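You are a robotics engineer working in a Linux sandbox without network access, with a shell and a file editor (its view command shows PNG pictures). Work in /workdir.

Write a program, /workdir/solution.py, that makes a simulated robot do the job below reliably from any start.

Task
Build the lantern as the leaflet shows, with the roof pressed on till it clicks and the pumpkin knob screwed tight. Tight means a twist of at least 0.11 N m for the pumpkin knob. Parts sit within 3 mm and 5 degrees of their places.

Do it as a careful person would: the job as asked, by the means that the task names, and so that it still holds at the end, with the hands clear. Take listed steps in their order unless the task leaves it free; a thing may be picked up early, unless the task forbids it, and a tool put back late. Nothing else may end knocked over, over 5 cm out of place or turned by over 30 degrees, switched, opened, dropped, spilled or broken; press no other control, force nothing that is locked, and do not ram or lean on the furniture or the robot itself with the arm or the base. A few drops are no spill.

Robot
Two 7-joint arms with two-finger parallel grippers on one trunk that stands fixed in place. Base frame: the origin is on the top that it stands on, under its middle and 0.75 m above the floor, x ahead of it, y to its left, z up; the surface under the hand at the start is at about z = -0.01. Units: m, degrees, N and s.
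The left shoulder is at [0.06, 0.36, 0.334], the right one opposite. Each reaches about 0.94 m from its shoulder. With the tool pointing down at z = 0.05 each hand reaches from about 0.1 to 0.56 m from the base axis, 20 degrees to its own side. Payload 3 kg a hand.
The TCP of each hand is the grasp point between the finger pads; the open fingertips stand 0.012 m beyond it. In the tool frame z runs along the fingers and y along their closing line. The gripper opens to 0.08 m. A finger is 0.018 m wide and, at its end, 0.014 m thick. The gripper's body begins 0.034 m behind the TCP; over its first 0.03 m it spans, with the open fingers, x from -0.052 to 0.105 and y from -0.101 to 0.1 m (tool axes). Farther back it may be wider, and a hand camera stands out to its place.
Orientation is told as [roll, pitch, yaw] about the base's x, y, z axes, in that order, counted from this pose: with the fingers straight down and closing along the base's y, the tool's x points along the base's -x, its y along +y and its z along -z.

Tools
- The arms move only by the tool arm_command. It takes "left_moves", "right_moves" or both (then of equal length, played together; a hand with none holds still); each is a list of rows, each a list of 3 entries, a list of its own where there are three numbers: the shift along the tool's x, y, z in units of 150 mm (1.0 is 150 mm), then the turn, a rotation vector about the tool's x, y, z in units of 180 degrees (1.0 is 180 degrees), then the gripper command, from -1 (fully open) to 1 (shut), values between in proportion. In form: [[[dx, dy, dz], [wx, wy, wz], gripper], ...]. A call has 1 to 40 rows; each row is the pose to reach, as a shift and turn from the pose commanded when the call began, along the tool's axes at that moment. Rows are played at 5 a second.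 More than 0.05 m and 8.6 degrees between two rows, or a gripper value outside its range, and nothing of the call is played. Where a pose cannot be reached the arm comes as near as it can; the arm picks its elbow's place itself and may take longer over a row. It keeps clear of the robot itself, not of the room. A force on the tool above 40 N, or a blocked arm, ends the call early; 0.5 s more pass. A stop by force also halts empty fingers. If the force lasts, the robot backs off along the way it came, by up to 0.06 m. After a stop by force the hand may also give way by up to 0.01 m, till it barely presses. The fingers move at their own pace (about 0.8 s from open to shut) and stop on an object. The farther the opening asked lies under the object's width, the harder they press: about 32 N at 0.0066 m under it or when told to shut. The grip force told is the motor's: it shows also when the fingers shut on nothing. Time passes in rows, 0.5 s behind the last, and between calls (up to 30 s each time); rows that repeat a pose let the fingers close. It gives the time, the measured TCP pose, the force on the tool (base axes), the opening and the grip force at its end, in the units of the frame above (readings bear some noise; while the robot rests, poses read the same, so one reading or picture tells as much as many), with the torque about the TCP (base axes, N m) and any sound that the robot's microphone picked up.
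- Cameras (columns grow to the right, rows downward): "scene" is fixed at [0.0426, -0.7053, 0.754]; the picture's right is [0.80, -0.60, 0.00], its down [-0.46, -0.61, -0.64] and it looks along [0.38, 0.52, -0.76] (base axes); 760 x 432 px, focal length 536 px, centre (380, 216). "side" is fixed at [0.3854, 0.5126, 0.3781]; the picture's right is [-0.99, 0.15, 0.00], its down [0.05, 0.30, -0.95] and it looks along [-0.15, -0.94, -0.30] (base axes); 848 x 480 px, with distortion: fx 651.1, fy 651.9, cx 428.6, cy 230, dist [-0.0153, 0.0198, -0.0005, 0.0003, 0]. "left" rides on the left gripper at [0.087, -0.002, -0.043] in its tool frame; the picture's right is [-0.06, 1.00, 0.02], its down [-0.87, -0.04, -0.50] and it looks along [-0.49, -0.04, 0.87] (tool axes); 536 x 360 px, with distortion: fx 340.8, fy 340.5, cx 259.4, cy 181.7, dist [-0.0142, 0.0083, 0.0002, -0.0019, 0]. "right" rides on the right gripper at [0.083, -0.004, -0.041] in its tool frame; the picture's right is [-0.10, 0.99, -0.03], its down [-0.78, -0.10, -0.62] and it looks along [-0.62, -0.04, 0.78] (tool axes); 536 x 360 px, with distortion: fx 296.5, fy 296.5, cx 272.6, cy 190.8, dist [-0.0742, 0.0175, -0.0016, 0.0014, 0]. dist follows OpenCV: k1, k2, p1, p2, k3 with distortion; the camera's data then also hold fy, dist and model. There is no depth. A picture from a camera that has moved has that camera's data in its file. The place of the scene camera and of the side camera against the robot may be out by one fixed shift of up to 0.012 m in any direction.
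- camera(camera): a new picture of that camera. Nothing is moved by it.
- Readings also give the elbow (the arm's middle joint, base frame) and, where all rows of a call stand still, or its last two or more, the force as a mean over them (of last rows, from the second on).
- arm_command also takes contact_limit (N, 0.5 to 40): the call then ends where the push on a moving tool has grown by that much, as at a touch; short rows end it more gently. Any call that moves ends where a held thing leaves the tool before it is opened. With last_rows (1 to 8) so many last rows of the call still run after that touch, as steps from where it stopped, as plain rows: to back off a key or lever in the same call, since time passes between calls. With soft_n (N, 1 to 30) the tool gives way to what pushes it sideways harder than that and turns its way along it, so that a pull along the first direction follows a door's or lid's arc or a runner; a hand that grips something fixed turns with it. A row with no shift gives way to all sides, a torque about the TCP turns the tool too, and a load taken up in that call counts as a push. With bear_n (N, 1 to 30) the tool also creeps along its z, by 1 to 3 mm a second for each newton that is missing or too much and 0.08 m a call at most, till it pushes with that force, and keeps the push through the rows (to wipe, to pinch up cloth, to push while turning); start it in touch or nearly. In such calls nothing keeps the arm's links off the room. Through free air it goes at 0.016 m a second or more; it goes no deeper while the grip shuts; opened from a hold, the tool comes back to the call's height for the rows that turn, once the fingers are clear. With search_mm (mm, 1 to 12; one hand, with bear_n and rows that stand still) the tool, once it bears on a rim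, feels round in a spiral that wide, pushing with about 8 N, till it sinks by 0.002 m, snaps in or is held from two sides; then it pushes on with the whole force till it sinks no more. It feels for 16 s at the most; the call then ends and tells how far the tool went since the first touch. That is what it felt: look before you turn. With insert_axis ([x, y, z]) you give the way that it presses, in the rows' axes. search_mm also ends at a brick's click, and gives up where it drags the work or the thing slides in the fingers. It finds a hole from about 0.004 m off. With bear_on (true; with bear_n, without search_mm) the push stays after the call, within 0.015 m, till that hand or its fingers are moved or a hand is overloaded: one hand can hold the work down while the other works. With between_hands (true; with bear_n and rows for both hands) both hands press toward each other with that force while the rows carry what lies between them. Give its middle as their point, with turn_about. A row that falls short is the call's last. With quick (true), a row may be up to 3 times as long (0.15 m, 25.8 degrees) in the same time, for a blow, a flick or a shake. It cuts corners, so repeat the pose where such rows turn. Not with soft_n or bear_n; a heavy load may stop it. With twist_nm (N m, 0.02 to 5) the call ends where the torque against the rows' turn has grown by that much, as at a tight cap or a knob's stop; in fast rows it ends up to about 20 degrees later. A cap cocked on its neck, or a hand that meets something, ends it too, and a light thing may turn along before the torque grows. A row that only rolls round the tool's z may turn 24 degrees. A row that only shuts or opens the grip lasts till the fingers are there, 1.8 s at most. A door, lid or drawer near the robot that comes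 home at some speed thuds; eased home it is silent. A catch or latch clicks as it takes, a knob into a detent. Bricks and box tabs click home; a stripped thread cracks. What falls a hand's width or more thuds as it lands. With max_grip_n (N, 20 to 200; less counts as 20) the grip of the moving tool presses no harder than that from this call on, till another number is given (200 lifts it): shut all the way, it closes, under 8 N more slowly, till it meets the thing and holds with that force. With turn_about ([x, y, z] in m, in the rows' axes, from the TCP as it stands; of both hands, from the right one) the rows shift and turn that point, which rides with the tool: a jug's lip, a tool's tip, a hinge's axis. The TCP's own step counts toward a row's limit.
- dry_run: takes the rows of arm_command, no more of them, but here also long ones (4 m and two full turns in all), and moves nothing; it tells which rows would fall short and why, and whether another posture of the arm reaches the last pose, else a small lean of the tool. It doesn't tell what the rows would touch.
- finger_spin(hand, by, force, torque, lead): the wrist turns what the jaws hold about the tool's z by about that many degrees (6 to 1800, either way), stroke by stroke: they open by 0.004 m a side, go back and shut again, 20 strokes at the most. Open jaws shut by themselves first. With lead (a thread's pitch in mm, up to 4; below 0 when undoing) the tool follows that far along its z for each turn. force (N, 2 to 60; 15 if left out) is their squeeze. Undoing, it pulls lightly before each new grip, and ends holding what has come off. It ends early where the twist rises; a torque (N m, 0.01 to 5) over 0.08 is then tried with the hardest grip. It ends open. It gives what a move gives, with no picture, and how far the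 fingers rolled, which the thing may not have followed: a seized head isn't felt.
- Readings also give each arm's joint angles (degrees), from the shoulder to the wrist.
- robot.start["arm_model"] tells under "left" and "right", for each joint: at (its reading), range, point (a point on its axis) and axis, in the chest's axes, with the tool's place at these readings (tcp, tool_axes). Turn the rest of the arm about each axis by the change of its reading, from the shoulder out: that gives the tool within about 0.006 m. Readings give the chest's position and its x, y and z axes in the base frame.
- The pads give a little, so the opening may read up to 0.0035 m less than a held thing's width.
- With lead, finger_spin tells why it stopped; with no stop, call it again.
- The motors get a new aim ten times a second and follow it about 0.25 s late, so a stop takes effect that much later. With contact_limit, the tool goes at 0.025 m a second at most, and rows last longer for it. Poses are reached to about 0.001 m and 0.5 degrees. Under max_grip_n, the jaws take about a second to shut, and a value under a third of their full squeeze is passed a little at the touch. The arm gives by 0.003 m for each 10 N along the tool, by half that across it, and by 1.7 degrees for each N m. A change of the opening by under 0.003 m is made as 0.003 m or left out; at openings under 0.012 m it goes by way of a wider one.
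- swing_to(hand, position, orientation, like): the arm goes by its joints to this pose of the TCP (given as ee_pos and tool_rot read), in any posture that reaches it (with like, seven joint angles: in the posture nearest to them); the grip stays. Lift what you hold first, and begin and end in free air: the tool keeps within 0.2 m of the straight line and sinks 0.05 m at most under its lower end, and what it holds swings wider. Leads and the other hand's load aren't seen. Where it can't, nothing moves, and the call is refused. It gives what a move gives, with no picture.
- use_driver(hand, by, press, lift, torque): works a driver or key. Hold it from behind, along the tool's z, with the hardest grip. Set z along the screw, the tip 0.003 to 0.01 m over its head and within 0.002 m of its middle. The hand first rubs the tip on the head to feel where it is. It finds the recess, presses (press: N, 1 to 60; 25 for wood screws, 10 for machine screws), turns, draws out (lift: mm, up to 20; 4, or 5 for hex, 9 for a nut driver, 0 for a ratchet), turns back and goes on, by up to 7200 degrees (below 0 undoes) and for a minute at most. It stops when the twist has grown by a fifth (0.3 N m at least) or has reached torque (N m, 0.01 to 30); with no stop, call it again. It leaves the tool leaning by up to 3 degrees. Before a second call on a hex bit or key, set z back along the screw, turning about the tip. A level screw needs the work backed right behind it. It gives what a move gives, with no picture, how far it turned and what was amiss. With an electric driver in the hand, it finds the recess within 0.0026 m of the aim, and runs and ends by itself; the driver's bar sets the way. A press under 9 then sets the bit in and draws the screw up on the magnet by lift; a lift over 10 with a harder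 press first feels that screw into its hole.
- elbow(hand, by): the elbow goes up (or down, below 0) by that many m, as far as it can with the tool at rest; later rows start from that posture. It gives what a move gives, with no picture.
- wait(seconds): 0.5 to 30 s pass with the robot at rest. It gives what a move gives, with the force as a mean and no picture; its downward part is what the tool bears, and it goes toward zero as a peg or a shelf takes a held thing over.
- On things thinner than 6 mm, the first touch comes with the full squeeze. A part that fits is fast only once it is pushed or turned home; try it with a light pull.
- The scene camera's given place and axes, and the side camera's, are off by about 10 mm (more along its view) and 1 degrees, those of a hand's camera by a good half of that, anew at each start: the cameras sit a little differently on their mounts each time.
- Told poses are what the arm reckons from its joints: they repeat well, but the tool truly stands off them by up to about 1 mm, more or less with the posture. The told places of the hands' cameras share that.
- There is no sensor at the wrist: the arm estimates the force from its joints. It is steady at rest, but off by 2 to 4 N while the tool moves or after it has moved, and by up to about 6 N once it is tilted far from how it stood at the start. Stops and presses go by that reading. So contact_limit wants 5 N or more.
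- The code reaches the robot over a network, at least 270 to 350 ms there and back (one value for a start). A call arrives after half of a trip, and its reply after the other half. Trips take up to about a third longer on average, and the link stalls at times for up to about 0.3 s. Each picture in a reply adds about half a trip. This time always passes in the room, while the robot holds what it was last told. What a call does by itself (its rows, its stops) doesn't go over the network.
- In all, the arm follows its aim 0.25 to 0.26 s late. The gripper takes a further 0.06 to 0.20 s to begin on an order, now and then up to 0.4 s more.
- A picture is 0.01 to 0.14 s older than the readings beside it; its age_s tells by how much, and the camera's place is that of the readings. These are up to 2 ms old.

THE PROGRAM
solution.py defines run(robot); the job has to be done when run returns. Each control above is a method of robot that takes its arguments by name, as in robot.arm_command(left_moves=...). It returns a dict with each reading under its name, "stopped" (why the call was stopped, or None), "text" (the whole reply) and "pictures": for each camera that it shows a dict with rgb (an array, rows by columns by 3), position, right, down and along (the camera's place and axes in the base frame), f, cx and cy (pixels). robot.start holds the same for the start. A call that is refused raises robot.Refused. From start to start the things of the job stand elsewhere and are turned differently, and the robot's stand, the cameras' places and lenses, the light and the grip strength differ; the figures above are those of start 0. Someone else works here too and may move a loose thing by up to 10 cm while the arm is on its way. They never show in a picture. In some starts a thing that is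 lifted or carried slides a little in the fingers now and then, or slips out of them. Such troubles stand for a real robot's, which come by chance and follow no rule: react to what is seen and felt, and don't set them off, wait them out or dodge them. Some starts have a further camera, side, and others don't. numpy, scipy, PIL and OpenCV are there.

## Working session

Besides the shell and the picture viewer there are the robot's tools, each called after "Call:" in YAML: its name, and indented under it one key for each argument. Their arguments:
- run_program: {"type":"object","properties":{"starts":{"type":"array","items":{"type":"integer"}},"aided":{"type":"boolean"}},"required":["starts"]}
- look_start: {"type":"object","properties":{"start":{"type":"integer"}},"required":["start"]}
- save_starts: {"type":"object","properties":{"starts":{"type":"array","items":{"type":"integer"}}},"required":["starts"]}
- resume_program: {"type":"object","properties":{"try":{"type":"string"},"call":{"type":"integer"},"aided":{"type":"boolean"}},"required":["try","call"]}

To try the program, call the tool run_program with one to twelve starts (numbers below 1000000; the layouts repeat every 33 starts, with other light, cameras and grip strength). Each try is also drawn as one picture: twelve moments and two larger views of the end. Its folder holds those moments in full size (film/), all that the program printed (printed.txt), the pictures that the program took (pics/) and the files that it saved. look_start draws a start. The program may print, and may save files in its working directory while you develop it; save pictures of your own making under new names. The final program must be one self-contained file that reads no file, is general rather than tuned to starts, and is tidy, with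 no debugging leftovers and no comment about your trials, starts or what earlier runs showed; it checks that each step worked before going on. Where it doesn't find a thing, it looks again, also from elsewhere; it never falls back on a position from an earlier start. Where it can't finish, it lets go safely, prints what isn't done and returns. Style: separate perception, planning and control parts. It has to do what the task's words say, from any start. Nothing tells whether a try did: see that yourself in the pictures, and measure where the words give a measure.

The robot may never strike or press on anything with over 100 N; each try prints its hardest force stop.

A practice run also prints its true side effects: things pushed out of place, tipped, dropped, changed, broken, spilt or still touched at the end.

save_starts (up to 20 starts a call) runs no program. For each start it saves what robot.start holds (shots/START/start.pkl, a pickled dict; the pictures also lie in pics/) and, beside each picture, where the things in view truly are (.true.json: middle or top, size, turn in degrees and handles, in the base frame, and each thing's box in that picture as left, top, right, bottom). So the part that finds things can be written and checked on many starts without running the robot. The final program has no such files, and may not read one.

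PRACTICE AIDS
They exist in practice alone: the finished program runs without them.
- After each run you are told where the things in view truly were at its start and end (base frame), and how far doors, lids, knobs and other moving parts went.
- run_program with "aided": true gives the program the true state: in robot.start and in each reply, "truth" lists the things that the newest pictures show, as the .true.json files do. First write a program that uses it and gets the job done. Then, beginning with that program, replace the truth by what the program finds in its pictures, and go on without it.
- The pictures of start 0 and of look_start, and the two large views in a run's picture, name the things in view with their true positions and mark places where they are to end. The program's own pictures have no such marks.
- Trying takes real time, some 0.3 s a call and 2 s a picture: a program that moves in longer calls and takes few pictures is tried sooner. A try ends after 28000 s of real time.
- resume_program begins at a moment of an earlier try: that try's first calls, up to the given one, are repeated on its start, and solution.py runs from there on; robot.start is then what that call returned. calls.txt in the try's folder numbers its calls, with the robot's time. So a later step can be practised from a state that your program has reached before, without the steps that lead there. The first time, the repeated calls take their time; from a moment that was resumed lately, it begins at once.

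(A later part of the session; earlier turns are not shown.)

```bash
cd /workdir && cat src/20_view.py src/22_belief.py src/24_search.py src/40_rig.py
```

```text
# ======================================================================================
# PERCEPTION
# ======================================================================================

# colour: (hue, hue tolerance, least saturation, most saturation)
HUES = {ORANGE: (19, 13, 0.62, 2), YELLOW: (47, 13, 0.55, 2), GREEN: (100, 32, 0.38, 2),
        PURPLE: (275, 32, 0.33, 2), CREAM: (50, 30, 0.095, 0.33), GOLD: (42, 22, 0.45, 2),
        WOOD: (27, 15, 0.33, 0.85), VIVID: (0, 360, 0.33, 2)}
GAMMA = 2.2


def likeness(colour, rgb):
    """How much each value, balanced on the table top, looks like the colour: from 0 to 1."""
    hsv = cv2.cvtColor(np.asarray(rgb, np.float32).reshape(1, -1, 3), cv2.COLOR_RGB2HSV)
    hue, saturation, value = np.moveaxis(hsv.reshape(rgb.shape), -1, 0)
    if colour == BLACK:
        return ramp(value, 0.9, 0.45) * ramp(saturation * value, 0.2, 0.1)
    if colour == STEEL:
        return ramp(value, 0.35, 0.9) * ramp(saturation, 0.35, 0.2)
    middle, tolerance, least, most = HUES[colour]
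    return (ramp(abs(wrap(hue - middle, 360)), 1.25 * tolerance, 0.75 * tolerance)
            * ramp(saturation, 0.7 * least, 1.2 * least)
            * ramp(saturation, 1.15 * most, 0.9 * most) * ramp(value, 0.1, 0.22))


def likenesses(colours, rgb):
    """The same with one colour for each row."""
    like = np.zeros(rgb.shape[:-1])
    for colour in np.unique(colours):
        like[colours == colour] = likeness(colour, rgb[colours == colour])
    return like


def sample(image, pixels, how=cv2.INTER_LINEAR):
    """The image's values at an array of (column, row) pairs."""
    flat = np.asarray(pixels, np.float32).reshape(-1, 2)
    grid = np.pad(flat, ((0, -len(flat) % 256 or 256), (0, 0))).reshape(-1, 256, 2)
    values = cv2.remap(image, grid, None, how, borderMode=cv2.BORDER_REPLICATE)
    return values.reshape((-1,) + image.shape[2:])[:len(flat)].reshape(pixels.shape[:-1] + image.shape[2:])


class View:
    """A picture of a hand's camera, undistorted and balanced so that the table top is (1, 1, 1)."""

    COARSE = 4

    def __init__(self, picture, hand, stance, bracket, robot_balls):
        told = camera_pose(picture)
        self.hand, self.stance, self.bracket = hand, stance, bracket
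        self.lens = np.array([[picture["f"], 0, picture["cx"] - 0.5],
                              [0, picture.get("fy", picture["f"]), picture["cy"] - 0.5], [0, 0, 1]])
        self.height, self.width = picture["rgb"].shape[:2]
        maps = cv2.initUndistortRectifyMap(self.lens, np.asarray(picture.get("dist", np.zeros(5)), float),
                                           None, self.lens, (self.width, self.height), cv2.CV_32FC1)
        raw = cv2.remap(np.asarray(picture["rgb"], np.uint8), *maps, cv2.INTER_CUBIC,
                        borderMode=cv2.BORDER_REPLICATE)
        pixels = self.grid(self.COARSE)
        self.robot_depth = ball_depth(robot_balls, told[:3, 3], unit(self.rays(told, pixels))).astype(np.float32)
        white = self._table_colour(sample(cv2.blur(raw, (3, 3)), pixels).astype(np.float32),
                                   self.on_level(told, pixels, 0.0))
        self.light = cv2.GaussianBlur((raw / white) ** GAMMA, (0, 0), 0.6)

    def _table_colour(self, colours, spots):
        top = colours.max(-1)
        grey = (np.ptp(colours, axis=-1) < 0.3 * top) & (top > 0.55 * np.percentile(top, 80))
        table = (grey & np.isinf(self.robot_depth)
                 & (abs(spots[..., 0] - 0.22) < 0.2) & (abs(spots[..., 1]) < 0.9))
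        chosen = next(m for m in (table, grey, top >= 0) if m.sum() > 300)
        return np.median(colours[chosen], axis=0).clip(10)

    def grid(self, step):
        return np.stack(np.meshgrid(np.arange(0, self.width, step), np.arange(0, self.height, step)), -1)

    def colours(self, pixels):
        return sample(self.light, pixels) ** (1 / GAMMA)

    def project(self, camera, points):
        """Pixels of the points, and whether they lie in the picture with no robot in the way."""
        local = (points - camera[:3, 3]) @ camera[:3, :3]
        pixels = local[..., :2] / np.maximum(local[..., 2:], 0.01) * np.diag(self.lens)[:2] + self.lens[:2, 2]
        free = sample(self.robot_depth, pixels / self.COARSE, cv2.INTER_NEAREST) > np.linalg.norm(local, axis=-1)
        return pixels, (free & (local[..., 2] > 0.02) & (pixels > 3).all(-1)
                        & (pixels < (self.width - 4, self.height - 4)).all(-1))

    def rays(self, camera, pixels):
        plane = (pixels - self.lens[:2, 2]) / np.diag(self.lens)[:2]
        return plane @ camera[:3, :2].T + camera[:3, 2]

    def on_level(self, camera, pixels, z):
        rays = self.rays(camera, pixels)
        return camera[:3, 3] + rays * (z - camera[2, 3]) / np.minimum(rays[..., 2:], -0.01)

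    def borders(self, pixels, normals, colours, reach):
        """Looks along each normal for the border of the colour inside: (offset, confidence)."""
        steps = np.arange(-reach - 3, reach + 3.1, 0.5)
        line = pixels[:, None] + steps[:, None] * normals[:, None]
        across = (normals[:, ::-1] * (1.2, -1.2))[:, None]
        profile = sample(self.light, np.stack([line - across, line, line + across])).mean(0)
        like = likenesses(colours, profile ** (1 / GAMMA))
        profile[colours == ORANGE] *= (0.3, 1, 1.5)  # on orange, red changes as much with the shading
        slope = np.linalg.norm(profile[:, 6:-4] - profile[:, 4:-6], axis=2)
        before, here, after = slope[:, :-2], slope[:, 1:-1], slope[:, 2:]
        faint = 0.01 + 0.1 * np.linalg.norm(profile[:, 6:-6], axis=2)
        contrast = np.maximum(like[:, 1:-11], like[:, 3:-9]) - np.minimum(like[:, 9:-3], like[:, 11:-1])
        strength = ramp(contrast, 0.05, 0.5) * here / (here + faint) * ((here >= before) & (here > after))
        best = (strength * np.exp(-0.7 * (steps[6:-6] / reach) ** 2)).argmax(1)
        before, here, after, strength = (x[np.arange(len(best)), best] for x in (before, here, after, strength))
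        fine = 0.25 * (after - before) / np.maximum(2 * here - before - after, 1e-6)
        return steps[6:-6][best] + fine.clip(-0.5, 0.5), strength


def spread(x, y, z, roll=0.0, pitch=0.0, yaw=0.0):
    """The doubt about a pose in its own axes, from millimetres and degrees."""
    return np.array([x * MM, y * MM, z * MM, roll * DEG, pitch * DEG, yaw * DEG])


class Belief:
    """Uncertain poses, each given in its parent's frame, with their joint covariance.

    Its nodes are the table, the parts, each hand's camera mount (named as the hand)
    and the stances: where a tool truly stood when a picture was taken.
    """

    def __init__(self, poses=(), parents=(), cov=np.zeros((0, 0))):
        self.poses, self.parents, self.cov = dict(poses), dict(parents), cov.copy()

    def copy(self):
        return Belief(self.poses, self.parents, self.cov)

    def parts(self):
        return [node for node in self.poses if node in SHAPES]

    def rows(self, node):
        return 6 * list(self.poses).index(node) + np.arange(6)

    def put(self, node, parent, local, doubt):
        if node in self.poses:
            self.drop(node)
        self.poses[node], self.parents[node] = local, parent
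        self.cov = np.pad(self.cov, (0, 6))
        self.loosen(node, doubt)

    def drop(self, node):
        rows = self.rows(node)
        self.cov = np.delete(np.delete(self.cov, rows, 0), rows, 1)
        del self.poses[node], self.parents[node]

    def loosen(self, node, doubt):
        rows = self.rows(node)
        self.cov[rows, rows] += doubt ** 2

    def inherit(self, node, source, share):
        """Lets a share of the source's error be part of the node's error too."""
        self.cov[self.rows(node)] += share * self.cov[self.rows(source)]
        self.cov[:, self.rows(node)] += share * self.cov[:, self.rows(source)]

    def chain(self, node):
        return [] if node is None else self.chain(self.parents[node]) + [node]

    def children(self, node):
        return [part for part in self.parts() if self.parents[part] == node]

    def place(self, node):
        parent = self.parents[node]
        return self.poses[node] if parent is None else self.place(parent) @ self.poses[node]

    def camera(self, view):
        return self.poses[view.stance] @ view.bracket @ self.poses[view.hand]


def visible_outline(belief, view, name, spacing=4):
    """A part's colour borders as the view should show them, in the part's frame."""
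    shape, place, camera = SHAPES[name], belief.place(name), belief.camera(view)
    eye = apply(inverse(place), camera[:3, 3])
    pixel = np.linalg.norm(eye - shape.middle) / view.lens[0, 0]
    points, outward, colours = shape.outline(eye, spacing * pixel, 1.5 * pixel)
    shown = view.project(camera, apply(place, points))[1]
    for cover in belief.parts():
        if cover != name and shown.any():
            relative = inverse(belief.place(cover)) @ place
            beside = points[shown] + 1.5 * pixel * outward[shown]
            shown[shown] = ~(SHAPES[cover].hides(apply(relative, eye), apply(relative, points[shown]))
                             | SHAPES[cover].hides(apply(relative, eye), apply(relative, beside)))
    return points[shown], outward[shown], colours[shown]


def in_view(belief, view, name):
    shape = SHAPES[name]
    corners = np.array(list(itertools.product(*zip(shape.low, shape.middle, shape.high))))
    return view.project(belief.camera(view), apply(belief.place(name), corners))[1].mean()


def edge_terms(belief, view, name, outline, reach):
    """Misfit in pixels, confidence, and the misfit's slope along the state, for each border point."""
    place, camera = belief.place(name), belief.camera(view)
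    points, outward = apply(place, outline[0]), outline[1] @ place[:3, :3].T
    seen, normal = apply(inverse(camera), points), (outward @ camera[:3, :3])[:, :2]
    misfit, confidence = view.borders(view.project(camera, points)[0], unit(normal), outline[2], reach)
    slopes = np.zeros((len(points), len(belief.cov)))
    movers = [(node, belief.place(node), 1) for node in belief.chain(name)]
    for node, frame, sign in movers + [(view.stance, belief.poses[view.stance], -1), (view.hand, camera, -1)]:
        along = outward @ frame[:3, :3]
        slopes[:, belief.rows(node)] += sign * np.hstack([along, np.cross(apply(inverse(frame), points), along)])
    return misfit, confidence, slopes * (view.lens[0, 0] / seen[:, 2] / np.linalg.norm(normal, axis=1))[:, None]


def fit(prior, views, names, reaches=(8, 5, 3, 2, 2)):
    """Moves the belief until the parts' outlines lie on the edges in the views.

    Returns the new belief and, for each part, an array with a row for each view:
    the number of border points that were confirmed and the number that were looked for.
    """
    belief, size = prior.copy(), len(prior.cov)
    step = np.zeros(size)
    for count, reach in enumerate(reaches):
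        if count in (0, len(reaches) - 2):
            outlines = {(k, name): visible_outline(belief, view, name)
                        for k, view in enumerate(views) for name in names if in_view(belief, view, name)}
        stiffness, pull = np.zeros((size, size)), np.zeros(size)
        tally = {name: np.zeros((len(views), 2)) for name in names}
        for (k, name), outline in outlines.items():
            if len(outline[0]):
                misfit, confidence, slopes = edge_terms(belief, views[k], name, outline, reach)
                tally[name][k] = ((confidence > 0.15) & (abs(misfit) < 1.3)).sum(), len(misfit)
                weight = confidence / (1 + (4 * misfit / reach) ** 2)
                if belief.parents[name] == "table":
                    weight[outline[0][:, 2] < MM] *= 0.2  # the contact shadow blurs a part's foot
                weight /= 0.5 + weight.sum() / 80  # errors along one outline are not independent
                stiffness += slopes.T @ (slopes * weight[:, None])
                pull += slopes.T @ (weight * misfit)
        belief.cov = np.linalg.solve(np.eye(size) + prior.cov @ stiffness, prior.cov)
        step = belief.cov @ (pull + stiffness @ step)
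        belief.poses = {node: local @ nudge(move)
                        for (node, local), move in zip(prior.poses.items(), step.reshape(-1, 6))}
    belief.cov = (belief.cov + belief.cov.T) / 2
    return belief, tally


def support(counts):
    """The share of an outline that was confirmed; a handful of points counts for little."""
    confirmed, sought = np.reshape(counts, (-1, 2)).sum(0)
    return confirmed / (sought + 5)


# What gives a part away from afar: colours, the height at which they show, and their patch's size.
CUES = {"frame": ((GOLD, 0.02, 0.016), (BLACK, 0.014, 0.035)),
        "holder": tuple((colour, 0.055, 0.06) for colour in PANES.values()),
        "roof": ((BLACK, 0.015, 0.035),), "candle": ((CREAM, 0.035, 0.014),), "knob": ((ORANGE, 0.013, 0.011),)}
SYMMETRY = {"frame": 4, "roof": 4, "candle": 24, "knob": 24, "holder": 2, **dict.fromkeys(PANES, 2)}
IN_HOLDER = spread(1.5, 0.7, 0.7, 5, 0.3, 0.7)
CONFIRMED, STILL_THERE = 0.55, 0.42  # shares of an outline: to find a part, and to keep it


def on_table(name):
    return spread(6, 6, 0.2, yaw=6 * (SYMMETRY[name] < 24))


def table_grid(corners, cell, z):
    xs, ys = (np.arange(low, high, cell) for low, high in np.transpose(corners))
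    return np.stack(np.meshgrid(xs, ys, [z], indexing="ij"), -1)[:, :, 0]


def colour_at(belief, views, colour, points):
    """How much the points show the colour, as a mean over the views that see them."""
    total, count = np.zeros((2,) + points.shape[:-1])
    for view in views:
        pixels, shown = view.project(belief.camera(view), points)
        if shown.any():
            total[shown] += likeness(colour, view.colours(pixels[shown]))
            count += shown
    return total / np.maximum(count, min(2, len(views)))


def likely_spots(belief, views, name, count, cell=0.005):
    """The places on the table that have the most of the part's colours in a patch of its size."""
    grid = table_grid(TABLE, cell, belief.place("table")[2, 3])
    cue = 1.0
    for colour, height, size in CUES[name]:
        like = colour_at(belief, views, colour, grid + height * UP)
        patch, around = (ndimage.gaussian_filter(like, k * size / cell) for k in (1, 1.8))
        cue = cue * (patch - around).clip(0)
    peaks = (cue == ndimage.maximum_filter(cue, 9)) & (cue > 0.1 * cue.max())
    return grid[peaks][np.argsort(-cue[peaks])[:count]]


def nearest_views(belief, views, spot, count):
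    """The views that show the place best."""
    ring = spot + turn(2, np.arange(8) * np.pi / 4) @ (0.04, 0, 0.03)
    merit = np.array([view.project(belief.camera(view), ring)[1].mean() ** 2
                      / np.linalg.norm(belief.camera(view)[:3, 3] - spot) for view in views])
    return [views[k] for k in np.argsort(-merit)[:count] if merit[k] > 0]


def best_overlay(belief, views, shape, guesses):
    """The guessed pose, and shift of it, whose outline best divides the shape's colours from others."""
    span = 0.35 * shape.radius + 0.005
    shifts = table_grid([(-span, -span), (span, span)], span / 6.5, 0.0).reshape(-1, 3)
    scores = np.zeros((len(guesses), len(shifts)))
    for (k, guess), view in itertools.product(enumerate(guesses), views):
        camera = belief.camera(view)
        rim = span / 8
        points, outward, colours = shape.outline(apply(inverse(guess), camera[:3, 3]), shape.radius / 8, rim)
        sides = apply(guess, [points - rim * outward, points + rim * outward])
        pixels, shown = view.project(camera, np.swapaxes(sides, 0, 1)[:, :, None] + shifts)
        like = likenesses(colours, view.colours(pixels))
        scores[k] += ((like[:, 0] - like[:, 1]) * shown.all(1)).mean(0)
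    k, shift = np.unravel_index(scores.argmax(), scores.shape)
    return shifted(guesses[k], shifts[shift])


def fill_holder(belief, views, panes):
    """Puts each pane into the holder's slot that shows its colour."""
    upper_half = np.array(list(itertools.product(np.linspace(-0.04, 0.04, 7), (-0.003, 0.003), (0.06, 0.072))))
    spots = np.array([apply(belief.place("holder") @ slot, upper_half) for slot in HOLDER_SLOTS])
    match = np.array([colour_at(belief, views, PANES[pane], spots).mean(1) for pane in panes])
    for pane, slot in zip(panes, linear_sum_assignment(-match)[1]):
        belief.put(pane, "holder", HOLDER_SLOTS[slot], IN_HOLDER)


def group_of(belief, name):
    """The part with all that it carries: their names, and one shape for them."""
    if name not in belief.poses:
        return ([name, *PANES], FULL_HOLDER) if name == "holder" else ([name], SHAPES[name])
    group, back = [part for part in belief.parts() if name in belief.chain(part)], inverse(belief.place(name))
    return group, Shape(*(Solid(solid.colour, apply(back @ belief.place(part), solid.corners))
                          for part in group for solid in SHAPES[part].solids))


def find(prior, views, name):
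    """Searches the table for a part. Returns the belief with it, or None."""
    group, shape = group_of(prior, name)
    spots, yaws = likely_spots(prior, views, name, 10), np.arange(0, 2 * np.pi / SYMMETRY[name], 15 * DEG)
    if name in prior.poses and len(group) > 1:
        spots = prior.place(name)[:3, 3] + table_grid([(-0.1, -0.1), (0.11, 0.11)], 0.066, 0.0).reshape(-1, 3)
        yaws = yaw_of(prior.place(name)) + np.arange(-3, 4) * 15 * DEG
    taken, found = [prior.place(part)[:3, 3] for part in prior.children("table") if part != name], []
    for spot in spots:
        near = nearest_views(prior, views, spot, 5)
        if not near or any(np.linalg.norm(spot - place) < 0.03 for place in taken):
            continue
        guess = best_overlay(prior, near[:3], shape, pose(spot, turn(2, yaws)))
        belief = prior.copy()
        belief.put(name, "table", inverse(belief.place("table")) @ guess, on_table(name))
        if name == "holder" and name not in prior.poses:
            fill_holder(belief, near, list(PANES))
        elif name == "holder":
            for pane in belief.children(name):
                belief.loosen(pane, IN_HOLDER)
        belief, tally = fit(belief, near, group, (10, 7, 4, 2, 2))
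        if max(in_view(belief, view, name) for view in near) > 0.75:
            found.append((np.mean([support(counts) for counts in tally.values() if counts.any()] or [0]), belief))
    share, belief = max(found, key=lambda entry: entry[0], default=(0, None))
    DEBUG("find", name, [entry[0] for entry in found])
    return belief if share > CONFIRMED else None


# ======================================================================================
# CONTROL
# ======================================================================================

class Setback(Exception):
    """A step did not work out; another attempt may."""


class Rig:
    """The robot's calls, in poses and metres."""

    GIVE = 0.0003  # metres for each newton along the tool

    def __init__(self, robot):
        self.robot, self.reading, self.clicked = robot, robot.start, False
        self.arms = {hand: Arm(hand, robot.start) for hand in HANDS}
        self.aim = {hand: self.tool(hand) for hand in HANDS}
        self.opening = {hand: self.width(hand) for hand in HANDS}

    def tool(self, hand):
        return tool_pose(self.reading, hand)

    def joints(self, hand):
        return self.arms[hand].from_reading(self.reading[hand + "_joint angles"])

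    def width(self, hand):
        return self.reading[hand + "_gripper_width"]

    def force(self, hand):
        return np.array(self.reading[hand + "_contact_force"])

    def twist(self, hand):
        return self.reading[hand + "_torque"][2]

    def balls(self):
        return np.vstack([TRUNK] + [rows for hand, arm in self.arms.items()
                                   for rows in (arm.foot, arm.balls(self.joints(hand), arm.gripper(self.width(hand))))])

    def rest(self, seconds=0.5):
        self.reading = self.robot.wait(seconds=seconds)

    def picture(self, hand):
        return self.robot.camera(camera=hand)["pictures"][hand]

    def _rows(self, hand, poses, step, hold):
        here, axes = self.aim[hand], self.aim[hand][:3, :3]
        rows, last, grip = [], np.zeros(6), float(np.clip(1 - self.opening[hand] / 0.04, -1, 1))
        for target in poses:
            move = np.append((target[:3, 3] - here[:3, 3]) @ axes, rot_log(axes.T @ target[:3, :3]))
            count = max(np.linalg.norm((move - last)[:3]) / step, np.linalg.norm((move - last)[3:]) / (8 * DEG))
            rows += list(np.linspace(last, move, int(count) + 2)[1:])
            last = move
        return {hand + "_moves": [[(row[:3] / 0.15).tolist(), (row[3:] / np.pi).tolist(), grip]
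                                  for row in rows + [last] * hold]}

    def _call(self, control, **arguments):
        try:
            return control(**arguments)
        except self.robot.Refused as refusal:
            raise Setback(f"the robot refused: {refusal}") from None

    def can_go(self, hand, *poses):
        reply = self._call(self.robot.dry_run, **self._rows(hand, poses, 0.02, 0))
        return not any("fall short" in key for key in reply)

    def go(self, hand, *poses, step=0.012, hold=1, **options):
        """Moves the tool in straight lines through the poses. Returns why it stopped early, if it did."""
        self.reading = self._call(self.robot.arm_command, **self._rows(hand, poses, step, hold), **options)
        self.clicked |= any(sound in str(self.reading.get("heard")) for sound in ("snap", "click"))
        stopped = self.reading["stopped"] or next((key for key in self.reading if "out of reach" in key), None)
        self.aim[hand] = self.tool(hand) if stopped else poses[-1]
        return stopped

    def grip(self, hand, opening):
        self.opening[hand] = opening
        self.go(hand, self.aim[hand])

    def swing(self, hand, stops):
        """Moves the joints straight through the postures. Returns the posture that it could not pass, if any."""
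        arm, path = self.arms[hand], [self.joints(hand)]
        for stop in stops:
            path += list(np.linspace(path[-1], stop, int(abs(stop - path[-1])[:6].max() / (70 * DEG)) + 2)[1:])
        for last, q in zip(path, path[1:]):
            tool = arm.tool(q)
            angles = Rotation.from_matrix(tool[:3, :3] @ TOOL_DOWN).as_euler("xyz", degrees=True)
            try:
                self.reading = self.robot.swing_to(hand=hand, position=tool[:3, 3].tolist(),
                                                   orientation=angles.tolist(), like=arm.to_reading(q).tolist())
            except self.robot.Refused:
                return (last + q) / 2
            self.aim[hand] = self.tool(hand)
            if self.reading["stopped"]:
                raise Setback(f"a swing fell short: {self.reading['stopped']}")
            if gap(self.tool(hand), tool)[0] > 0.01 or abs(self.joints(hand) - q)[[1, 3, 5]].max() > 12 * DEG:
                return (last + q) / 2
            self.aim[hand] = tool
        return None
```

```bash
cd /workdir && cat exp/dev.py lib.py ov.py zm.py fy.py; cat src/10_shapes.py
```

```text
import pickle, time, traceback
np.set_printoptions(suppress=True,linewidth=220,precision=4)
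class Spy:
    def __init__(s,r):
        s.r=r; s.start=r.start; s.Refused=r.Refused; s.log=[('start',{},r.start)]; s.fits=[]; s.states=[]; s.t0=time.process_time(); s.truth=r.start.get('truth')
    def __getattr__(s,n):
        def f(**k):
            try: r=getattr(s.r,n)(**k)
            except s.r.Refused as e:
                s.log.append((n,k,str(e))); print('  #',n,'REFUSED',str(e)[:300]); raise
            s.log.append((n,k,r)); h=k.get('hand') or k.get('camera') or ('left' if 'left_moves' in k else 'right' if 'right_moves' in k else None)
            if r.get('truth'): s.truth=r['truth']
            extra={a:b for a,b in r.items() if not a.startswith(('left_','right_','chest','left joints','right joints')) and a not in('text','pictures','truth','time','stops so far') and b}
            if n=='camera': print('  #%d'%(len(s.log)-1),n,h,'cpu %.0f'%(time.process_time()-s.t0))
            elif n=='dry_run': print('  #%d'%(len(s.log)-1),n,h,extra)
            elif h: print('  #%d'%(len(s.log)-1),n,h,r['time'],r[h+'_ee_pos'],r[h+'_tool_rot'],'q',np.round(r[h+'_joint angles']).astype(int),('dq %.0f'%abs(np.subtract(k['like'],r[h+'_joint angles'])).max() if 'like' in k else ''),'F',r[h+'_contact_force'],r[h+'_torque'][2],'g',r[h+'_gripper_width'],r[h+'_gripper_force'],extra or '')
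            elif extra: print('  #%d'%(len(s.log)-1),n,extra)
            return r
        return f
def DEBUG(kind,*a):
    n=len(SPY.log)-1
    if kind=='update':
        views,b,tally,names=a
        print('  update',' '.join('%s%s=%s'%('*'*(p in names),p.split()[0],'+'.join('%d/%d'%tuple(c) for c in (t if len(t)<3 else [t.sum(0)]))) for p,t in tally.items() if t[:,1].sum()>10 or p in names))
        SPY.fits.append((n,dict(b.poses),dict(b.parents),[(v.hand,v.stance) for v in views]))
    elif kind=='find': print('  find',a[0],np.sort(a[1])[::-1][:4].round(2))
    elif kind=='plan': print('  PLAN',a[0],[m and (m.hand,round(float(m.cost),1),(m.postures[-1]/DEG).round().astype(int).tolist()) for m in a[1:]])
    elif kind=='slip':
        sc=a[1].scene; p,l=sc.taken_from; SPY.wait(seconds=1.5); r=SPY.camera(camera='scene'); [SPY.camera(camera=h) for h in HANDS if sc.held(h)]
        T=[t for t in (r.get('truth') or [])+(SPY.truth or []) if t['name'].endswith({'knob':'pumpkin knob'}.get(a[0],a[0]))]
        print('SLIP',a[0],((sc.belief.place(a[0])-sc.belief.place(p)@l)[:3,3]/MM).round()); print('  truth',T[:1])
    elif kind=='step':
        print('STEP',a[0],'at',n,'cpu %.0f'%(time.process_time()-SPY.t0)); s=a[1].scene
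        SPY.states.append((n,a[0],dict(poses=dict(s.belief.poses),parents=dict(s.belief.parents),cov=s.belief.cov.copy(),stances=dict(s.stances),clutter=s.clutter,homes=dict(s.homes),done=list(a[1].done))))
    else: print('  '+kind,*[(x/MM).round(2).tolist() if isinstance(x,np.ndarray) else x for x in a])
_run=run
def run(robot):
    global SPY
    SPY=Spy(robot)
    try: _run(SPY)
    except Exception: print('CRASH',traceback.format_exc())
    finally:
        for n,k,r in SPY.log:
            if isinstance(r,dict):
                for p in (r.get('pictures') or {}).values():
                    if p['rgb'].ndim==3: p['rgb']=cv2.imencode('.jpg',p['rgb'],[cv2.IMWRITE_JPEG_QUALITY,95,cv2.IMWRITE_JPEG_SAMPLING_FACTOR,cv2.IMWRITE_JPEG_SAMPLING_FACTOR_444])[1].ravel()
        pickle.dump(SPY.log,open('log.pkl','wb')); pickle.dump((SPY.fits,SPY.states),open('fits.pkl','wb')); print(' '*4000)
import os; os.environ['OMP_NUM_THREADS']='1'; os.environ['OPENBLAS_NUM_THREADS']='1'
import glob,pickle,sys,time
for f in sorted(glob.glob('/workdir/src/*.py')): exec(compile(open(f).read(),f,'exec'))
from mont import mont
from lay import truth
np.set_printoptions(suppress=True,linewidth=220,precision=4)
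def load(run):
    L=pickle.load(open(glob.glob(f'/workdir/runs/{int(run):03d}_*')[0]+'/log.pkl','rb'))
    for n,k,r in L:
        if isinstance(r,dict):
            for p in (r.get('pictures') or {}).values():
                if p['rgb'].ndim==1: p['rgb']=cv2.imdecode(p['rgb'],1)
    return L
def startno(run): return int(glob.glob(f'/workdir/runs/{int(run):03d}_*')[0].split('start')[1])
def load(run):
    d=run if '/' in str(run) else sorted(glob.glob(f'/workdir/runs/*{run}'))[-1]
    L=pickle.load(open(d+'/log.pkl','rb'))
    for n,k,r in L:
        if isinstance(r,dict):
            for p in (r.get('pictures') or {}).values():
                if p['rgb'].ndim==1: p['rgb']=cv2.imdecode(p['rgb'],1)
    return L
TN={'frame':'lantern frame','roof':'lantern roof','candle':'battery candle','knob':'pumpkin knob','holder':'pane holder',**{k:k for k in PANES}}
class Fake:
    def __init__(s,st): s.start=st
def views_of(L,limit=99):
    rig=Rig(Fake(L[0][2])); sc=Scene(); V=[]; T={}
    for n,k,r in L[1:]:
        if not isinstance(r,dict): continue
        if 'left_ee_pos' in r: rig.reading=r
        if n=='camera':
            for t in r.get('truth') or []: T.setdefault(t['name'],t)
            h=k['camera']; p=r['pictures'][h]; B=rig.arms[h].bracket; V.append(View(p,h,sc.stand(h,rig.joints(h),camera_pose(p)@inverse(B)),B,rig.balls()))
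            if len(V)>=limit: break
    return rig,sc,V,T
def draw(b,v,names=None,s=2):
    im=cv2.resize((v.light**(1/2.2)*150).clip(0,255).astype(np.uint8)[...,::-1],None,fx=s,fy=s,interpolation=cv2.INTER_CUBIC)
    for n in names or b.parts():
        if not in_view(b,v,n): continue
        o=visible_outline(b,v,n)
        if not len(o[0]): continue
        r,w,_=edge_terms(b,v,n,o,2)
        for a,x,c in zip(v.project(b.camera(v),apply(b.place(n),o[0]))[0],r,w): cv2.circle(im,tuple((a*s+(s-1)/2).round().astype(int)),1,(0,255,0) if abs(x)<1.2 and c>.15 else (0,0,255),-1)
    return im
DEBUG=lambda *a: None
def rundir(run): return run if '/' in run else sorted(glob.glob(f'/workdir/runs/*_start{run}'))[-1]
def looks(d,every=1):
    """(call, belief, view, truth) for all looks of a run"""
    L=load(d); F,S=pickle.load(open(d+'/fits.pkl','rb')); rig=Rig(Fake(L[0][2])); F={f[0]:f for f in F}
    for n,f in list(F.items())[::every]:
        if len(f[3])>2: continue
        b=Belief(f[1],f[2],np.zeros((6*len(f[1]),)*2))
        for j,(h,st) in enumerate(f[3]):
            k=n-len(f[3])+1+j; rig.reading=[r for c,_,r in L[:k] if isinstance(r,dict) and 'left_ee_pos' in r][-1]
            yield k,b,View(L[k][2]['pictures'][h],h,st,rig.arms[h].bracket,rig.balls()),L[k][2].get('truth')
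"""ov.py RUN n1 n2 ... : overlays of the last fit at call n (or raw picture)"""
from lib import *
os.system("rm -f v/a.png")
run=sys.argv[1]; d=run if '/' in run else sorted(glob.glob(f'runs/*_start{run}'))[-1]; L=load(d); F,S=pickle.load(open(d+'/fits.pkl','rb')); ims=[]
rig=Rig(Fake(L[0][2]))
for n in map(int,sys.argv[2:]):
    f=[f for f in F if f[0]>=n]; 
    if not f or f[0][0]>n+3:
        while L[n][0]!='camera': n+=1
        im=cv2.resize(list(L[n][2]['pictures'].values())[0]['rgb'][...,::-1],None,fx=2,fy=2); cv2.putText(im,str(n),(3,22),0,.8,(0,255,255),2); ims.append(im); continue
    n=f[0][0]; f=[x for x in f if x[0]==n][-1]; b=Belief(f[1],f[2],np.zeros((6*len(f[1]),)*2))
    for j,(h,st) in enumerate(f[3]):
        k=n-len(f[3])+1+j; rig.reading=[r for c,_,r in L[:k] if isinstance(r,dict) and 'left_ee_pos' in r][-1]
        v=View(L[k][2]['pictures'][h],h,st,rig.arms[h].bracket,rig.balls()); im=draw(b,v); cv2.putText(im,f'{k} {h}',(3,22),0,.8,(0,255,255),2); ims.append(im)
mont(ims,'v/a.png',2 if len(ims)<7 else 3,900 if len(ims)<7 else 620)
"""zm.py START n x0 y0 x1 y1 [n ...]: zoomed overlay"""
from lib import *
run=sys.argv[1]; d=run if '/' in run else sorted(glob.glob(f'runs/*_start{run}'))[-1]; L=load(d); F,S=pickle.load(open(d+'/fits.pkl','rb')); ims=[]
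rig=Rig(Fake(L[0][2])); A=list(map(int,sys.argv[2:]))
for k,x0,y0,x1,y1 in zip(*[iter(A)]*5):
    n=[f for f in F if f[0]>=k][0][0]; f=[x for x in F if x[0]==n][-1]; b=Belief(f[1],f[2],np.zeros((6*len(f[1]),)*2))
    h,st=f[3][k-n-1]; rig.reading=[r for c,_,r in L[:k] if isinstance(r,dict) and 'left_ee_pos' in r][-1]
    v=View(L[k][2]['pictures'][h],h,st,rig.arms[h].bracket,rig.balls()); s=4; ims.append(draw(b,v,s=s)[y0*s:y1*s,x0*s:x1*s])
H=max(i.shape[0] for i in ims); cv2.imwrite('v/a.png',np.hstack([np.pad(i,((0,H-i.shape[0]),(0,4),(0,0))) for i in ims]))
"""fy.py START n0 n1 : history of fitted mounts, grip and frame"""
from lib import *
run=sys.argv[1]; d=run if '/' in run else sorted(glob.glob(f'runs/*_start{run}'))[-1]; F,S=pickle.load(open(d+'/fits.pkl','rb'))
L=pickle.load(open(d+'/log.pkl','rb'))
def v(p): return np.append(p[:3,3]/MM,rot_log(p[:3,:3])/DEG).round(2)
for n,P,par,vs in F:
    if int(sys.argv[2])<=n<=int(sys.argv[3]):
        b=Belief(P,par); T={t['name']:t for t in (L[n][2].get('truth') or [])}
        print(n,'L',v(P['left']),'R',v(P['right']),'grip',v(P['grip']) if 'grip' in P else '', 'frame',v(b.place('frame'))[[0,1,2,5]])
print([t for t in L[int(sys.argv[3])][2]['truth'] if 'frame' in t['name'] or 'pane' in t['name']])
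class Solid:
    """A convex piece of a part. Its faces lose their colour when they are seen flatter than the gloss angle."""

    def __init__(self, colour, corners, gloss=0.0):
        self.colour, self.corners, self.gloss = colour, np.asarray(corners, float), gloss
        self.breadth = np.median(np.ptp(self.corners, axis=0))
        hull = ConvexHull(self.corners)
        self.planes = np.unique(hull.equations.round(7), axis=0)
        face, k = np.nonzero(hull.neighbors > np.arange(len(hull.simplices))[:, None])
        sides = np.stack([hull.equations[face], hull.equations[hull.neighbors[face, k]]], 1)
        ends = np.stack([hull.simplices[face, (k + 1) % 3], hull.simplices[face, (k + 2) % 3]], 1)
        bent = (sides[:, 0, :3] * sides[:, 1, :3]).sum(1) < 1 - 1e-7
        self.sides, self.edges = sides[bent], self.corners[ends[bent]]

    def outline(self, eye, spacing):
        """Points of the outline as seen from the eye, and the outward direction at each."""
        facing = self.sides @ np.append(eye, 1) / np.linalg.norm(self.edges.mean(1) - eye, axis=1)[:, None]
        rim = (facing.min(1) <= 0) & (facing.max(1) > np.sin(self.gloss))
        start, along = self.edges[rim, 0], self.edges[rim, 1] - self.edges[rim, 0]
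        normal = np.cross(along, unit(start - eye))
        length = np.linalg.norm(normal, axis=1)
        normal = unit(normal) * np.sign((normal * self.sides[rim, :, :3].sum(1)).sum(1))[:, None]
        marks = np.arange(spacing / 2, length.sum(), spacing)
        edge = np.searchsorted(np.cumsum(length), marks).clip(0, len(length) - 1)
        share = 1 - (np.cumsum(length)[edge] - marks) / length[edge]
        return start[edge] + share[:, None] * along[edge], normal[edge]

    def skin(self, spacing=0.004):
        """Points all over the surface."""
        axes = [np.linspace(low, high, int((high - low) / spacing) + 2)
                for low, high in zip(self.corners.min(0), self.corners.max(0))]
        points = np.stack(np.meshgrid(*axes), -1).reshape(-1, 3)
        height = (points @ self.planes[:, :3].T + self.planes[:, 3]).max(1)
        return np.vstack([self.corners, points[(height < 0.2 * spacing) & (height > -0.8 * spacing)]])

    def entry(self, eye, points):
        """Where the rays to the points enter the solid, as a share of the way (inf: nowhere)."""
        height = self.planes @ np.append(eye, 1)
        rate = (points - eye) @ self.planes[:, :3].T + 1e-15
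        share = -height / rate
        first = np.where(rate < 0, share, 0).max(1)
        last = np.where(rate > 0, share, np.inf).min(1)
        return np.where(first < last, first, np.inf)


class Shape:
    """A part as a set of solids. Its origin is the middle of its foot, with z up."""

    def __init__(self, *solids):
        self.solids = solids
        corners = np.vstack([s.corners for s in solids])
        self.low, self.high = corners.min(0), corners.max(0)
        self.middle = (self.low + self.high) / 2
        self.skin = np.vstack([s.skin() for s in solids])
        self.balls = np.insert(thinned(self.skin, 0.012), 3, 0.01, axis=1)
        self.radius = np.linalg.norm(corners - self.middle, axis=1).max()

    def first_hit(self, eye, points):
        """For each ray: the share of the way at which it meets the shape, and the colour there."""
        shares = np.array([s.entry(eye, points) for s in self.solids])
        return shares.min(0), np.array([s.colour for s in self.solids])[shares.argmin(0)]

    def hides(self, eye, points):
        near = np.linalg.norm(np.cross(unit(points - eye), self.middle - eye), axis=1) < self.radius
        near[near] = self.first_hit(eye, points[near])[0] < 1
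        return near

    def outline(self, eye, spacing, rim):
        """The visible colour borders: points, outward directions and the colours inside."""
        solids = [s for s in self.solids if s is self.solids[0] or s.breadth > 3.5 * rim]
        pieces = [s.outline(eye, spacing) for s in solids]
        points, outward = (np.vstack(x) for x in zip(*pieces))
        colours = np.concatenate([np.full(len(p[0]), s.colour) for p, s in zip(pieces, solids)])
        for beside in (0.05 * rim, rim):
            share, colour = self.first_hit(eye, points + beside * outward)
            shown = np.isinf(share) | ((share > 0.98) & (colour != colours))
            points, outward, colours = points[shown], outward[shown], colours[shown]
        return points, outward, colours


def block(colour, xs, ys, zs, yaw=0.0, gloss=0.0):
    return Solid(colour, np.array(list(itertools.product(xs, ys, zs))) @ turn(2, yaw).T, gloss)


def turned(colour, profile, sides=32):
    """A solid of revolution from (radius, height) pairs."""
    angles = np.arange(sides) * 2 * np.pi / sides
    return Solid(colour, [(r * np.cos(a), r * np.sin(a), z) for r, z in profile for a in angles])


def squared(colour, profile):
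    """A solid with a square section from (half width, height) pairs."""
    return Solid(colour, [(x * w, y * w, z) for w, z in profile for x in (-1, 1) for y in (-1, 1)])
```

```bash
cd /workdir && cat src/26_relief.py src/15_robot.py | cut -c1-170; ./dg 25 | cut -c1-700
```

```text
def texture(view):
    """The picture at half size with its shading taken out."""
    small = cv2.pyrDown(view.light) ** (1 / GAMMA)
    return small - cv2.GaussianBlur(small, (0, 0), 3)


def stereo_points(belief, view, partners, levels):
    """The view's edges in space, where two partner views agree on their height."""
    def pooled(a, b):
        return cv2.blur(cv2.transform(a * b, np.ones((1, 3))), (7, 7))

    camera, pixels, own = belief.camera(view), view.grid(2), texture(view)
    half, energy = np.diag([0.5, 0.5, 1.0]), pooled(own, own)
    rays = camera[:3, :3] @ np.linalg.inv(half @ view.lens)
    match = np.zeros((len(partners) + 1, len(levels)) + own.shape[:2], np.float32)
    for k, partner in enumerate(partners):
        there, image = belief.camera(partner), texture(partner)
        for i, z in enumerate(levels):
            plane = np.eye(3) + np.outer(camera[:3, 3] - there[:3, 3], UP) / (z - camera[2, 3])
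            moved = cv2.warpPerspective(image, half @ partner.lens @ there[:3, :3].T @ plane @ rays,
                                        own.shape[1::-1], flags=cv2.INTER_LINEAR | cv2.WARP_INVERSE_MAP)
            match[k, i] = 2 * pooled(own, moved) / (energy + pooled(moved, moved) + 0.001)
    match = np.sort(match, axis=0)[-2:].mean(0)
    heights, top = levels[match.argmax(0)], match.max(0)
    rival = np.where(abs(levels[:, None, None] - heights) > 0.025, match, -1).max(0)
    slope = np.sqrt((np.array(np.gradient(own, axis=(0, 1))) ** 2).sum((0, 3)))
    free = sample(cv2.erode(view.robot_depth, np.ones((5, 5))), pixels / view.COARSE, cv2.INTER_NEAREST) > 1
    sure = (top > 0.7) & (rival < top - 0.15) & free & (slope > 0.4 * cv2.dilate(slope, np.ones((11, 11))))
    return view.on_level(camera, pixels[sure], heights[sure, None])


def find_board(points, level, rng):
    """The largest leaning board among the points: (points on all of its face, which points it explains)."""
    trios = points[rng.integers(len(points), size=(600, 1)).repeat(3, 1)]
    trios[:, 1:] = points[cKDTree(points).query(trios[:, 1:] + rng.normal(0, 0.06, (600, 2, 3)))[1]]
    normals = unit(np.cross(trios[:, 1] - trios[:, 0], trios[:, 2] - trios[:, 0]))
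    close = abs(points @ normals.T - (normals * trios[:, 0]).sum(1)) < 0.004
    on = close[:, (close.sum(0) * (abs(abs(normals[:, 2]) - 0.6) < 0.15)).argmax()]
    for _ in range(3):
        if on.sum() < 80:
            return None
        middle = points[on].mean(0)
        normal = np.linalg.svd(points[on] - middle, full_matrices=False)[2][2]
        across = unit(np.cross(normal, UP))
        side, off = (points - middle) @ across, abs((points - middle) @ normal)
        marks = np.sort(side[off < 0.005])
        run = max(np.split(marks, np.flatnonzero(np.diff(marks) > 0.07) + 1), key=len)
        on = (off < 0.005) & (side >= run[0]) & (side <= run[-1])
    nearby = (off < 0.02) & (side > run[0] - 0.01) & (side < run[-1] + 0.01)
    if np.ptp(run) < 0.1 or on.sum() < 0.6 * nearby.sum() or abs(normal[2]) > 0.8:
        return None
    rise = np.cross(normal, across)
    sides, heights = np.meshgrid(np.arange(run[0], run[-1], 0.008), np.arange(level, TALLEST, 0.007))
    face = middle + sides.reshape(-1, 1) * across + (heights.reshape(-1, 1) - middle[2]) * rise / rise[2]
    return face, nearby


def map_clutter(belief, views, robot_balls, rng):
    """Points on all that stands on the table besides the parts and the robot.

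    Leaflets are completed to their full height. Other things count as twice as tall
    as they are seen to be, since thin rods on top of them may have been missed.
    """
    level = belief.place("table")[2, 3]
    levels = level + 0.5 - 1 / np.linspace(1 / 0.51, 1 / (0.5 - TALLEST), 90)
    points = np.vstack([stereo_points(belief, view, [v for v in views[max(k - 2, 0):k + 3]
                                                     if v is not view and v.hand == view.hand], levels)
                        for k, view in enumerate(views)])
    points = points[points[:, 2] > level + 0.007]
    points = points[cKDTree(points).query(points, 12)[0][:, -1] < 0.012]
    points = thinned(points, 0.005)
    points = points[between(np.pad(points, ((0, 0), (0, 1)))[:, None], robot_balls) > 0.025]
    for part in belief.parts():
        local = apply(inverse(belief.place(part)), points)
        points = points[((local < SHAPES[part].low - 0.018) | (local > SHAPES[part].high + 0.018)).any(1)]
    faces = []
    while len(points) > 150 and (board := find_board(points, level, rng)):
        faces.append(board[0])
        points = points[~board[1]]
    columns = [points + np.outer(points[:, 2] - level, UP) * share for share in np.linspace(-0.5, 1, 7)]
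    return np.vstack(faces + [thinned(np.vstack(columns), 0.008)])


def beads(start, end, radius, count):
    """A row of balls (x, y, z, radius)."""
    return np.column_stack([np.linspace(start, end, count), np.full(count, radius)])


def carried(poses, balls):
    """The balls as they lie under each of the poses."""
    centres = balls[:, :3] @ np.swapaxes(poses[..., :3, :3], -1, -2) + poses[..., None, :3, 3]
    return np.concatenate([centres, np.broadcast_to(balls[:, 3:], centres.shape[:-1] + (1,))], -1)


def between(first, second):
    """The least gap between two sets of balls."""
    a, b = first[..., :3], np.swapaxes(second[..., :3], -1, -2)
    squares = (a * a).sum(-1)[..., None] + (b * b).sum(-2)[..., None, :] - 2 * a @ b
    return (np.sqrt(squares.clip(0)) - first[..., 3:] - second[..., None, :, 3]).min((-1, -2))


def ball_depth(balls, eye, directions):
    """How far the rays run from the eye before they meet a ball (inf: never)."""
    centres = balls[:, :3] - eye
    along = directions @ centres.T
    inside = balls[:, 3] ** 2 - (centres ** 2).sum(1) + along ** 2
    entry = along - np.sqrt(inside.clip(0))
    return np.where((inside > 0) & (entry > 0.01), entry, np.inf).min(-1)


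def tool_pose(reading, hand):
    rot = Rotation.from_euler("xyz", reading[hand + "_tool_rot"], degrees=True).as_matrix()
    return pose(reading[hand + "_ee_pos"], rot @ TOOL_DOWN)


def camera_pose(picture):
    axes = np.stack([picture["right"], picture["down"], picture["along"]], axis=1)
    return pose(picture["position"], Rotation.from_matrix(axes).as_matrix())


POLE = np.vstack([beads((0, 0, 0.12), (-0.25, 0, 0.9), 0.033, 22),
                  beads((-0.24, -0.04, 0.97), (-0.24, 0.04, 0.97), 0.16, 2)])
POLE_FOOT = Shape(turned(BLACK, [(0.06, 0), (0.047, 0.08)]), block(BLACK, (-0.11, 0.068), (-0.04, 0.04), (0.1, 0.124)))
TRUNK = np.vstack([POLE, beads((0, 0, 0.015), (0, 0, 0.075), 0.06, 3),
                   beads((0.04, 0, 0.11), (-0.08, 0, 0.11), 0.042, 4)])


class Arm(Kinematics):
    """An arm with its body as balls. The links are the right arm's; the left arm is its mirror image."""

    LINKS = [np.vstack(rows) for rows in (
        [beads((0, -0.075, 0), (0, -0.02, 0), 0.06, 2)],
        [beads((0, 0, 0.02), (0, -0.012, 0.077), 0.065, 2), beads((0, -0.07, 0.03), (0, -0.18, 0), 0.062, 3)],
        [beads((0, 0, -0.1), (0.04, 0.03, -0.04), 0.06, 2), beads((0.08, 0.02, 0), (0.078, 0.058, 0), 0.06, 2)],
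        [beads((0, 0, 0.02), (0, 0, 0.06), 0.056, 2), beads((-0.05, 0.04, 0.025), (-0.082, 0.1, 0), 0.06, 2)],
        [beads((0, 0, -0.22), (0, 0.035, -0.18), 0.056, 2), beads((0, 0.075, -0.14), (0, 0.09, -0.05), 0.04, 3),
         beads((0, 0.04, 0), (0, 0.08, 0), 0.053, 2)],
        [beads((0, 0, 0.008), (0.045, 0, 0), 0.053, 2), beads((0.088, 0.035, 0), (0.088, -0.015, 0), 0.05, 2)])]
    FOOT = np.vstack([beads((0, 0, -0.22), (0, 0, -0.04), 0.062, 6), beads((0, 0, -0.3), (0, 0, -0.26), 0.072, 2),
                      beads((-0.09, 0, -0.3), (-0.04, 0, -0.3), 0.082, 2)])
    KEEP_OUT = beads((0.005, 0.007, -0.266), (0.005, 0.007, -0.208), 0.092, 2)
    HAND = np.vstack([beads((-0.008, -0.09, -0.046), (-0.008, 0.09, -0.046), 0.013, 13),
                      beads((0.008, -0.09, -0.046), (0.008, 0.09, -0.046), 0.013, 13),
                      beads((0, -0.078, -0.078), (0, 0.078, -0.078), 0.031, 7),
                      beads((0, 0, -0.105), (0, 0, -0.14), 0.047, 2),
                      beads((0, 0.045, -0.127), (0, 0.068, -0.125), 0.027, 2),
                      beads((-0.042, -0.012, -0.054), (-0.042, 0.012, -0.054), 0.0125, 2),
                      beads((-0.038, 0, -0.068), (-0.038, 0, -0.074), 0.02, 2)])
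    ROUGH_HAND = np.vstack([beads((0, -0.06, -0.07), (0, 0.06, -0.07), 0.052, 3),
                            beads((0, -0.03, -0.01), (0, 0.03, -0.01), 0.028, 2),
                            beads((0.05, 0, -0.07), (0.095, 0, -0.055), 0.028, 2),
                            beads((0, 0, -0.13), (0, 0.04, -0.125), 0.05, 2)])

    def __init__(self, hand, start):
        super().__init__(hand, start)
        self.outward = np.sign(self.shoulder[1])
        self.body = [balls * np.where(np.arange(4) == 1 + k % 2, -self.outward, 1) for k, balls in enumerate(self.LINKS)]
        self.bracket = inverse(tool_pose(start, hand)) @ camera_pose(start["pictures"][hand])
        camera = apply(self.bracket, (0, 0, -0.015))
        self.hand = np.vstack([self.HAND, beads((0.04, 0, -0.08), camera, 0.012, 4), beads(camera, camera, 0.023, 1)])
        self.foot = carried(pose(self.shoulder), self.FOOT)
        self.keep_out = carried(pose(self.shoulder), self.KEEP_OUT)
        self.plate = block(BLACK, (-0.16, 0.095), (-0.095, 0.095), (-MM, 0)).skin(0.008) + self.shoulder * (1, 1, 0)

    def gripper(self, opening):
        """The balls of the hand and its fingers, in the tool's frame."""
        tip, root = opening / 2 + 0.007, opening / 2 + 0.013
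        return np.vstack([self.hand] + [rows for side in (-1, 1) for rows in (
            beads((0, side * tip, 0.003), (0, side * tip, -0.007), 0.0095, 2),
            beads((0, side * root, -0.018), (0, side * root, -0.03), 0.014, 2))])

    @staticmethod
    def guard(opening):
        """The hand as the robot reckons it when it keeps it out of the balls round the arms' feet."""
        tip = opening / 2 + 0.005
        return np.vstack([(0.076, 0, -0.074, 0.034), (-0.027, 0, -0.06, 0.028),
                          beads((0, -0.085, -0.046), (0, 0.085, -0.046), 0.022, 2),
                          beads((0, -tip, -0.003), (0, tip, -0.003), 0.019, 2)])

    def balls(self, q, hand=ROUGH_HAND):
        """The balls of the moving links from the shoulder out, then those given for the hand."""
        frames = self.frames(q)
        return np.concatenate([carried(frames[..., i, :, :], balls) for i, balls in enumerate(self.body)]
                              + [carried(frames[..., 7, :, :], hand)], axis=-2)


start0 [candle@68] [yellow@141] !the yellow pane was not where it had been@189 [purple@246] [green@289] [orange@336] [roof@385] !the roof was not where it had been@409 !the roof was not where it had been@425 !the roof was not where it had been@442 !the roof was not where it had been@458 !the roof was not where it had been@474 !the roof was not where it had been@490 Done: ['candle', 'yellow pane', 'purple pane', 'green pane', 'orange pane']@490
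start3 [candle@67] [yellow@106] !the yellow pane was not where it had been@126 [purple@167] [green@222] !the left hand was stopped on its way to the green pane@246 !the left hand was stopped on its way to the green pane@255 !the right hand was stopped on its way to the green pane@268 !the right hand was stopped on its way to the green pane@277 !the left hand was stopped on its way to the green pane@288 !the left hand cannot get at the green pane that way@295 Done: ['candle', 'yellow pane', 'purple pane']@295
start4 [candle@67] [yellow@115] !the yellow pane is not seated@177 !the yellow pane was not where it had been@192 !the yellow pane was not where it had been@202 !the yellow pane was not where it had been@212 !the yellow pane was not where it had been@222 !the yellow pane was not where it had been@232 Done: ['candle']@232
start6 [candle@64] [yellow@131] [purple@192] [green@233] [orange@289] [roof@333] ~'snap'}@377 [knob@383] !the knob was not where it had been@400 ref@440 !the knob is not seated@471 ~'pop'}@492 !the frame is not to be found@546 Done: ['candle', 'yellow pane', 'purple pane', 'green pane', 'orange pane', 'roof']@546
start8 [candle@65] [yellow@103] [purple@155] [green@201] [orange@246] [roof@288] ref@291 ~'snap'}@355 [knob@361] Done: ['candle', 'yellow pane', 'purple pane', 'green pane', 'orange pane', 'roof', 'knob']@672
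start9 [candle@67] [yellow@110] [purple@166] [green@227] [orange@267] [roof@316] !the frame was not where it had been@346 ref@349 ~'snap'}@375 [knob@380] !the knob is not seated@444 ~'pop, thud'}@471 !the frame is not to be found@526 Done: ['candle', 'yellow pane', 'purple pane', 'green pane', 'orange pane', 'roof']@526
start10 [candle@66] !neither hand can get the candle to its seat@66 !neither hand can get the candle to its seat@66 Done: []@66
start11 [candle@65] [yellow@116] [purple@173] [green@224] [orange@274] [roof@320] ~'snap'}@364 [knob@370] Done: ['candle', 'yellow pane', 'purple pane', 'green pane', 'orange pane', 'roof', 'knob']@672
start12 [candle@68] !the candle was not where it had been@80 [yellow@126] ref@154 [purple@185] [green@236] !neither hand can get the green pane to its seat@236 !neither hand can get the green pane to its seat@236 Done: ['candle', 'yellow pane', 'purple pane']@236
start13 [candle@66] [yellow@112] [purple@161] [green@210] [orange@265] [roof@329] ref@346 ~'snap'}@383 [knob@389] ref@392 Done: ['candle', 'yellow pane', 'purple pane', 'green pane', 'orange pane', 'roof', 'knob']@730
```

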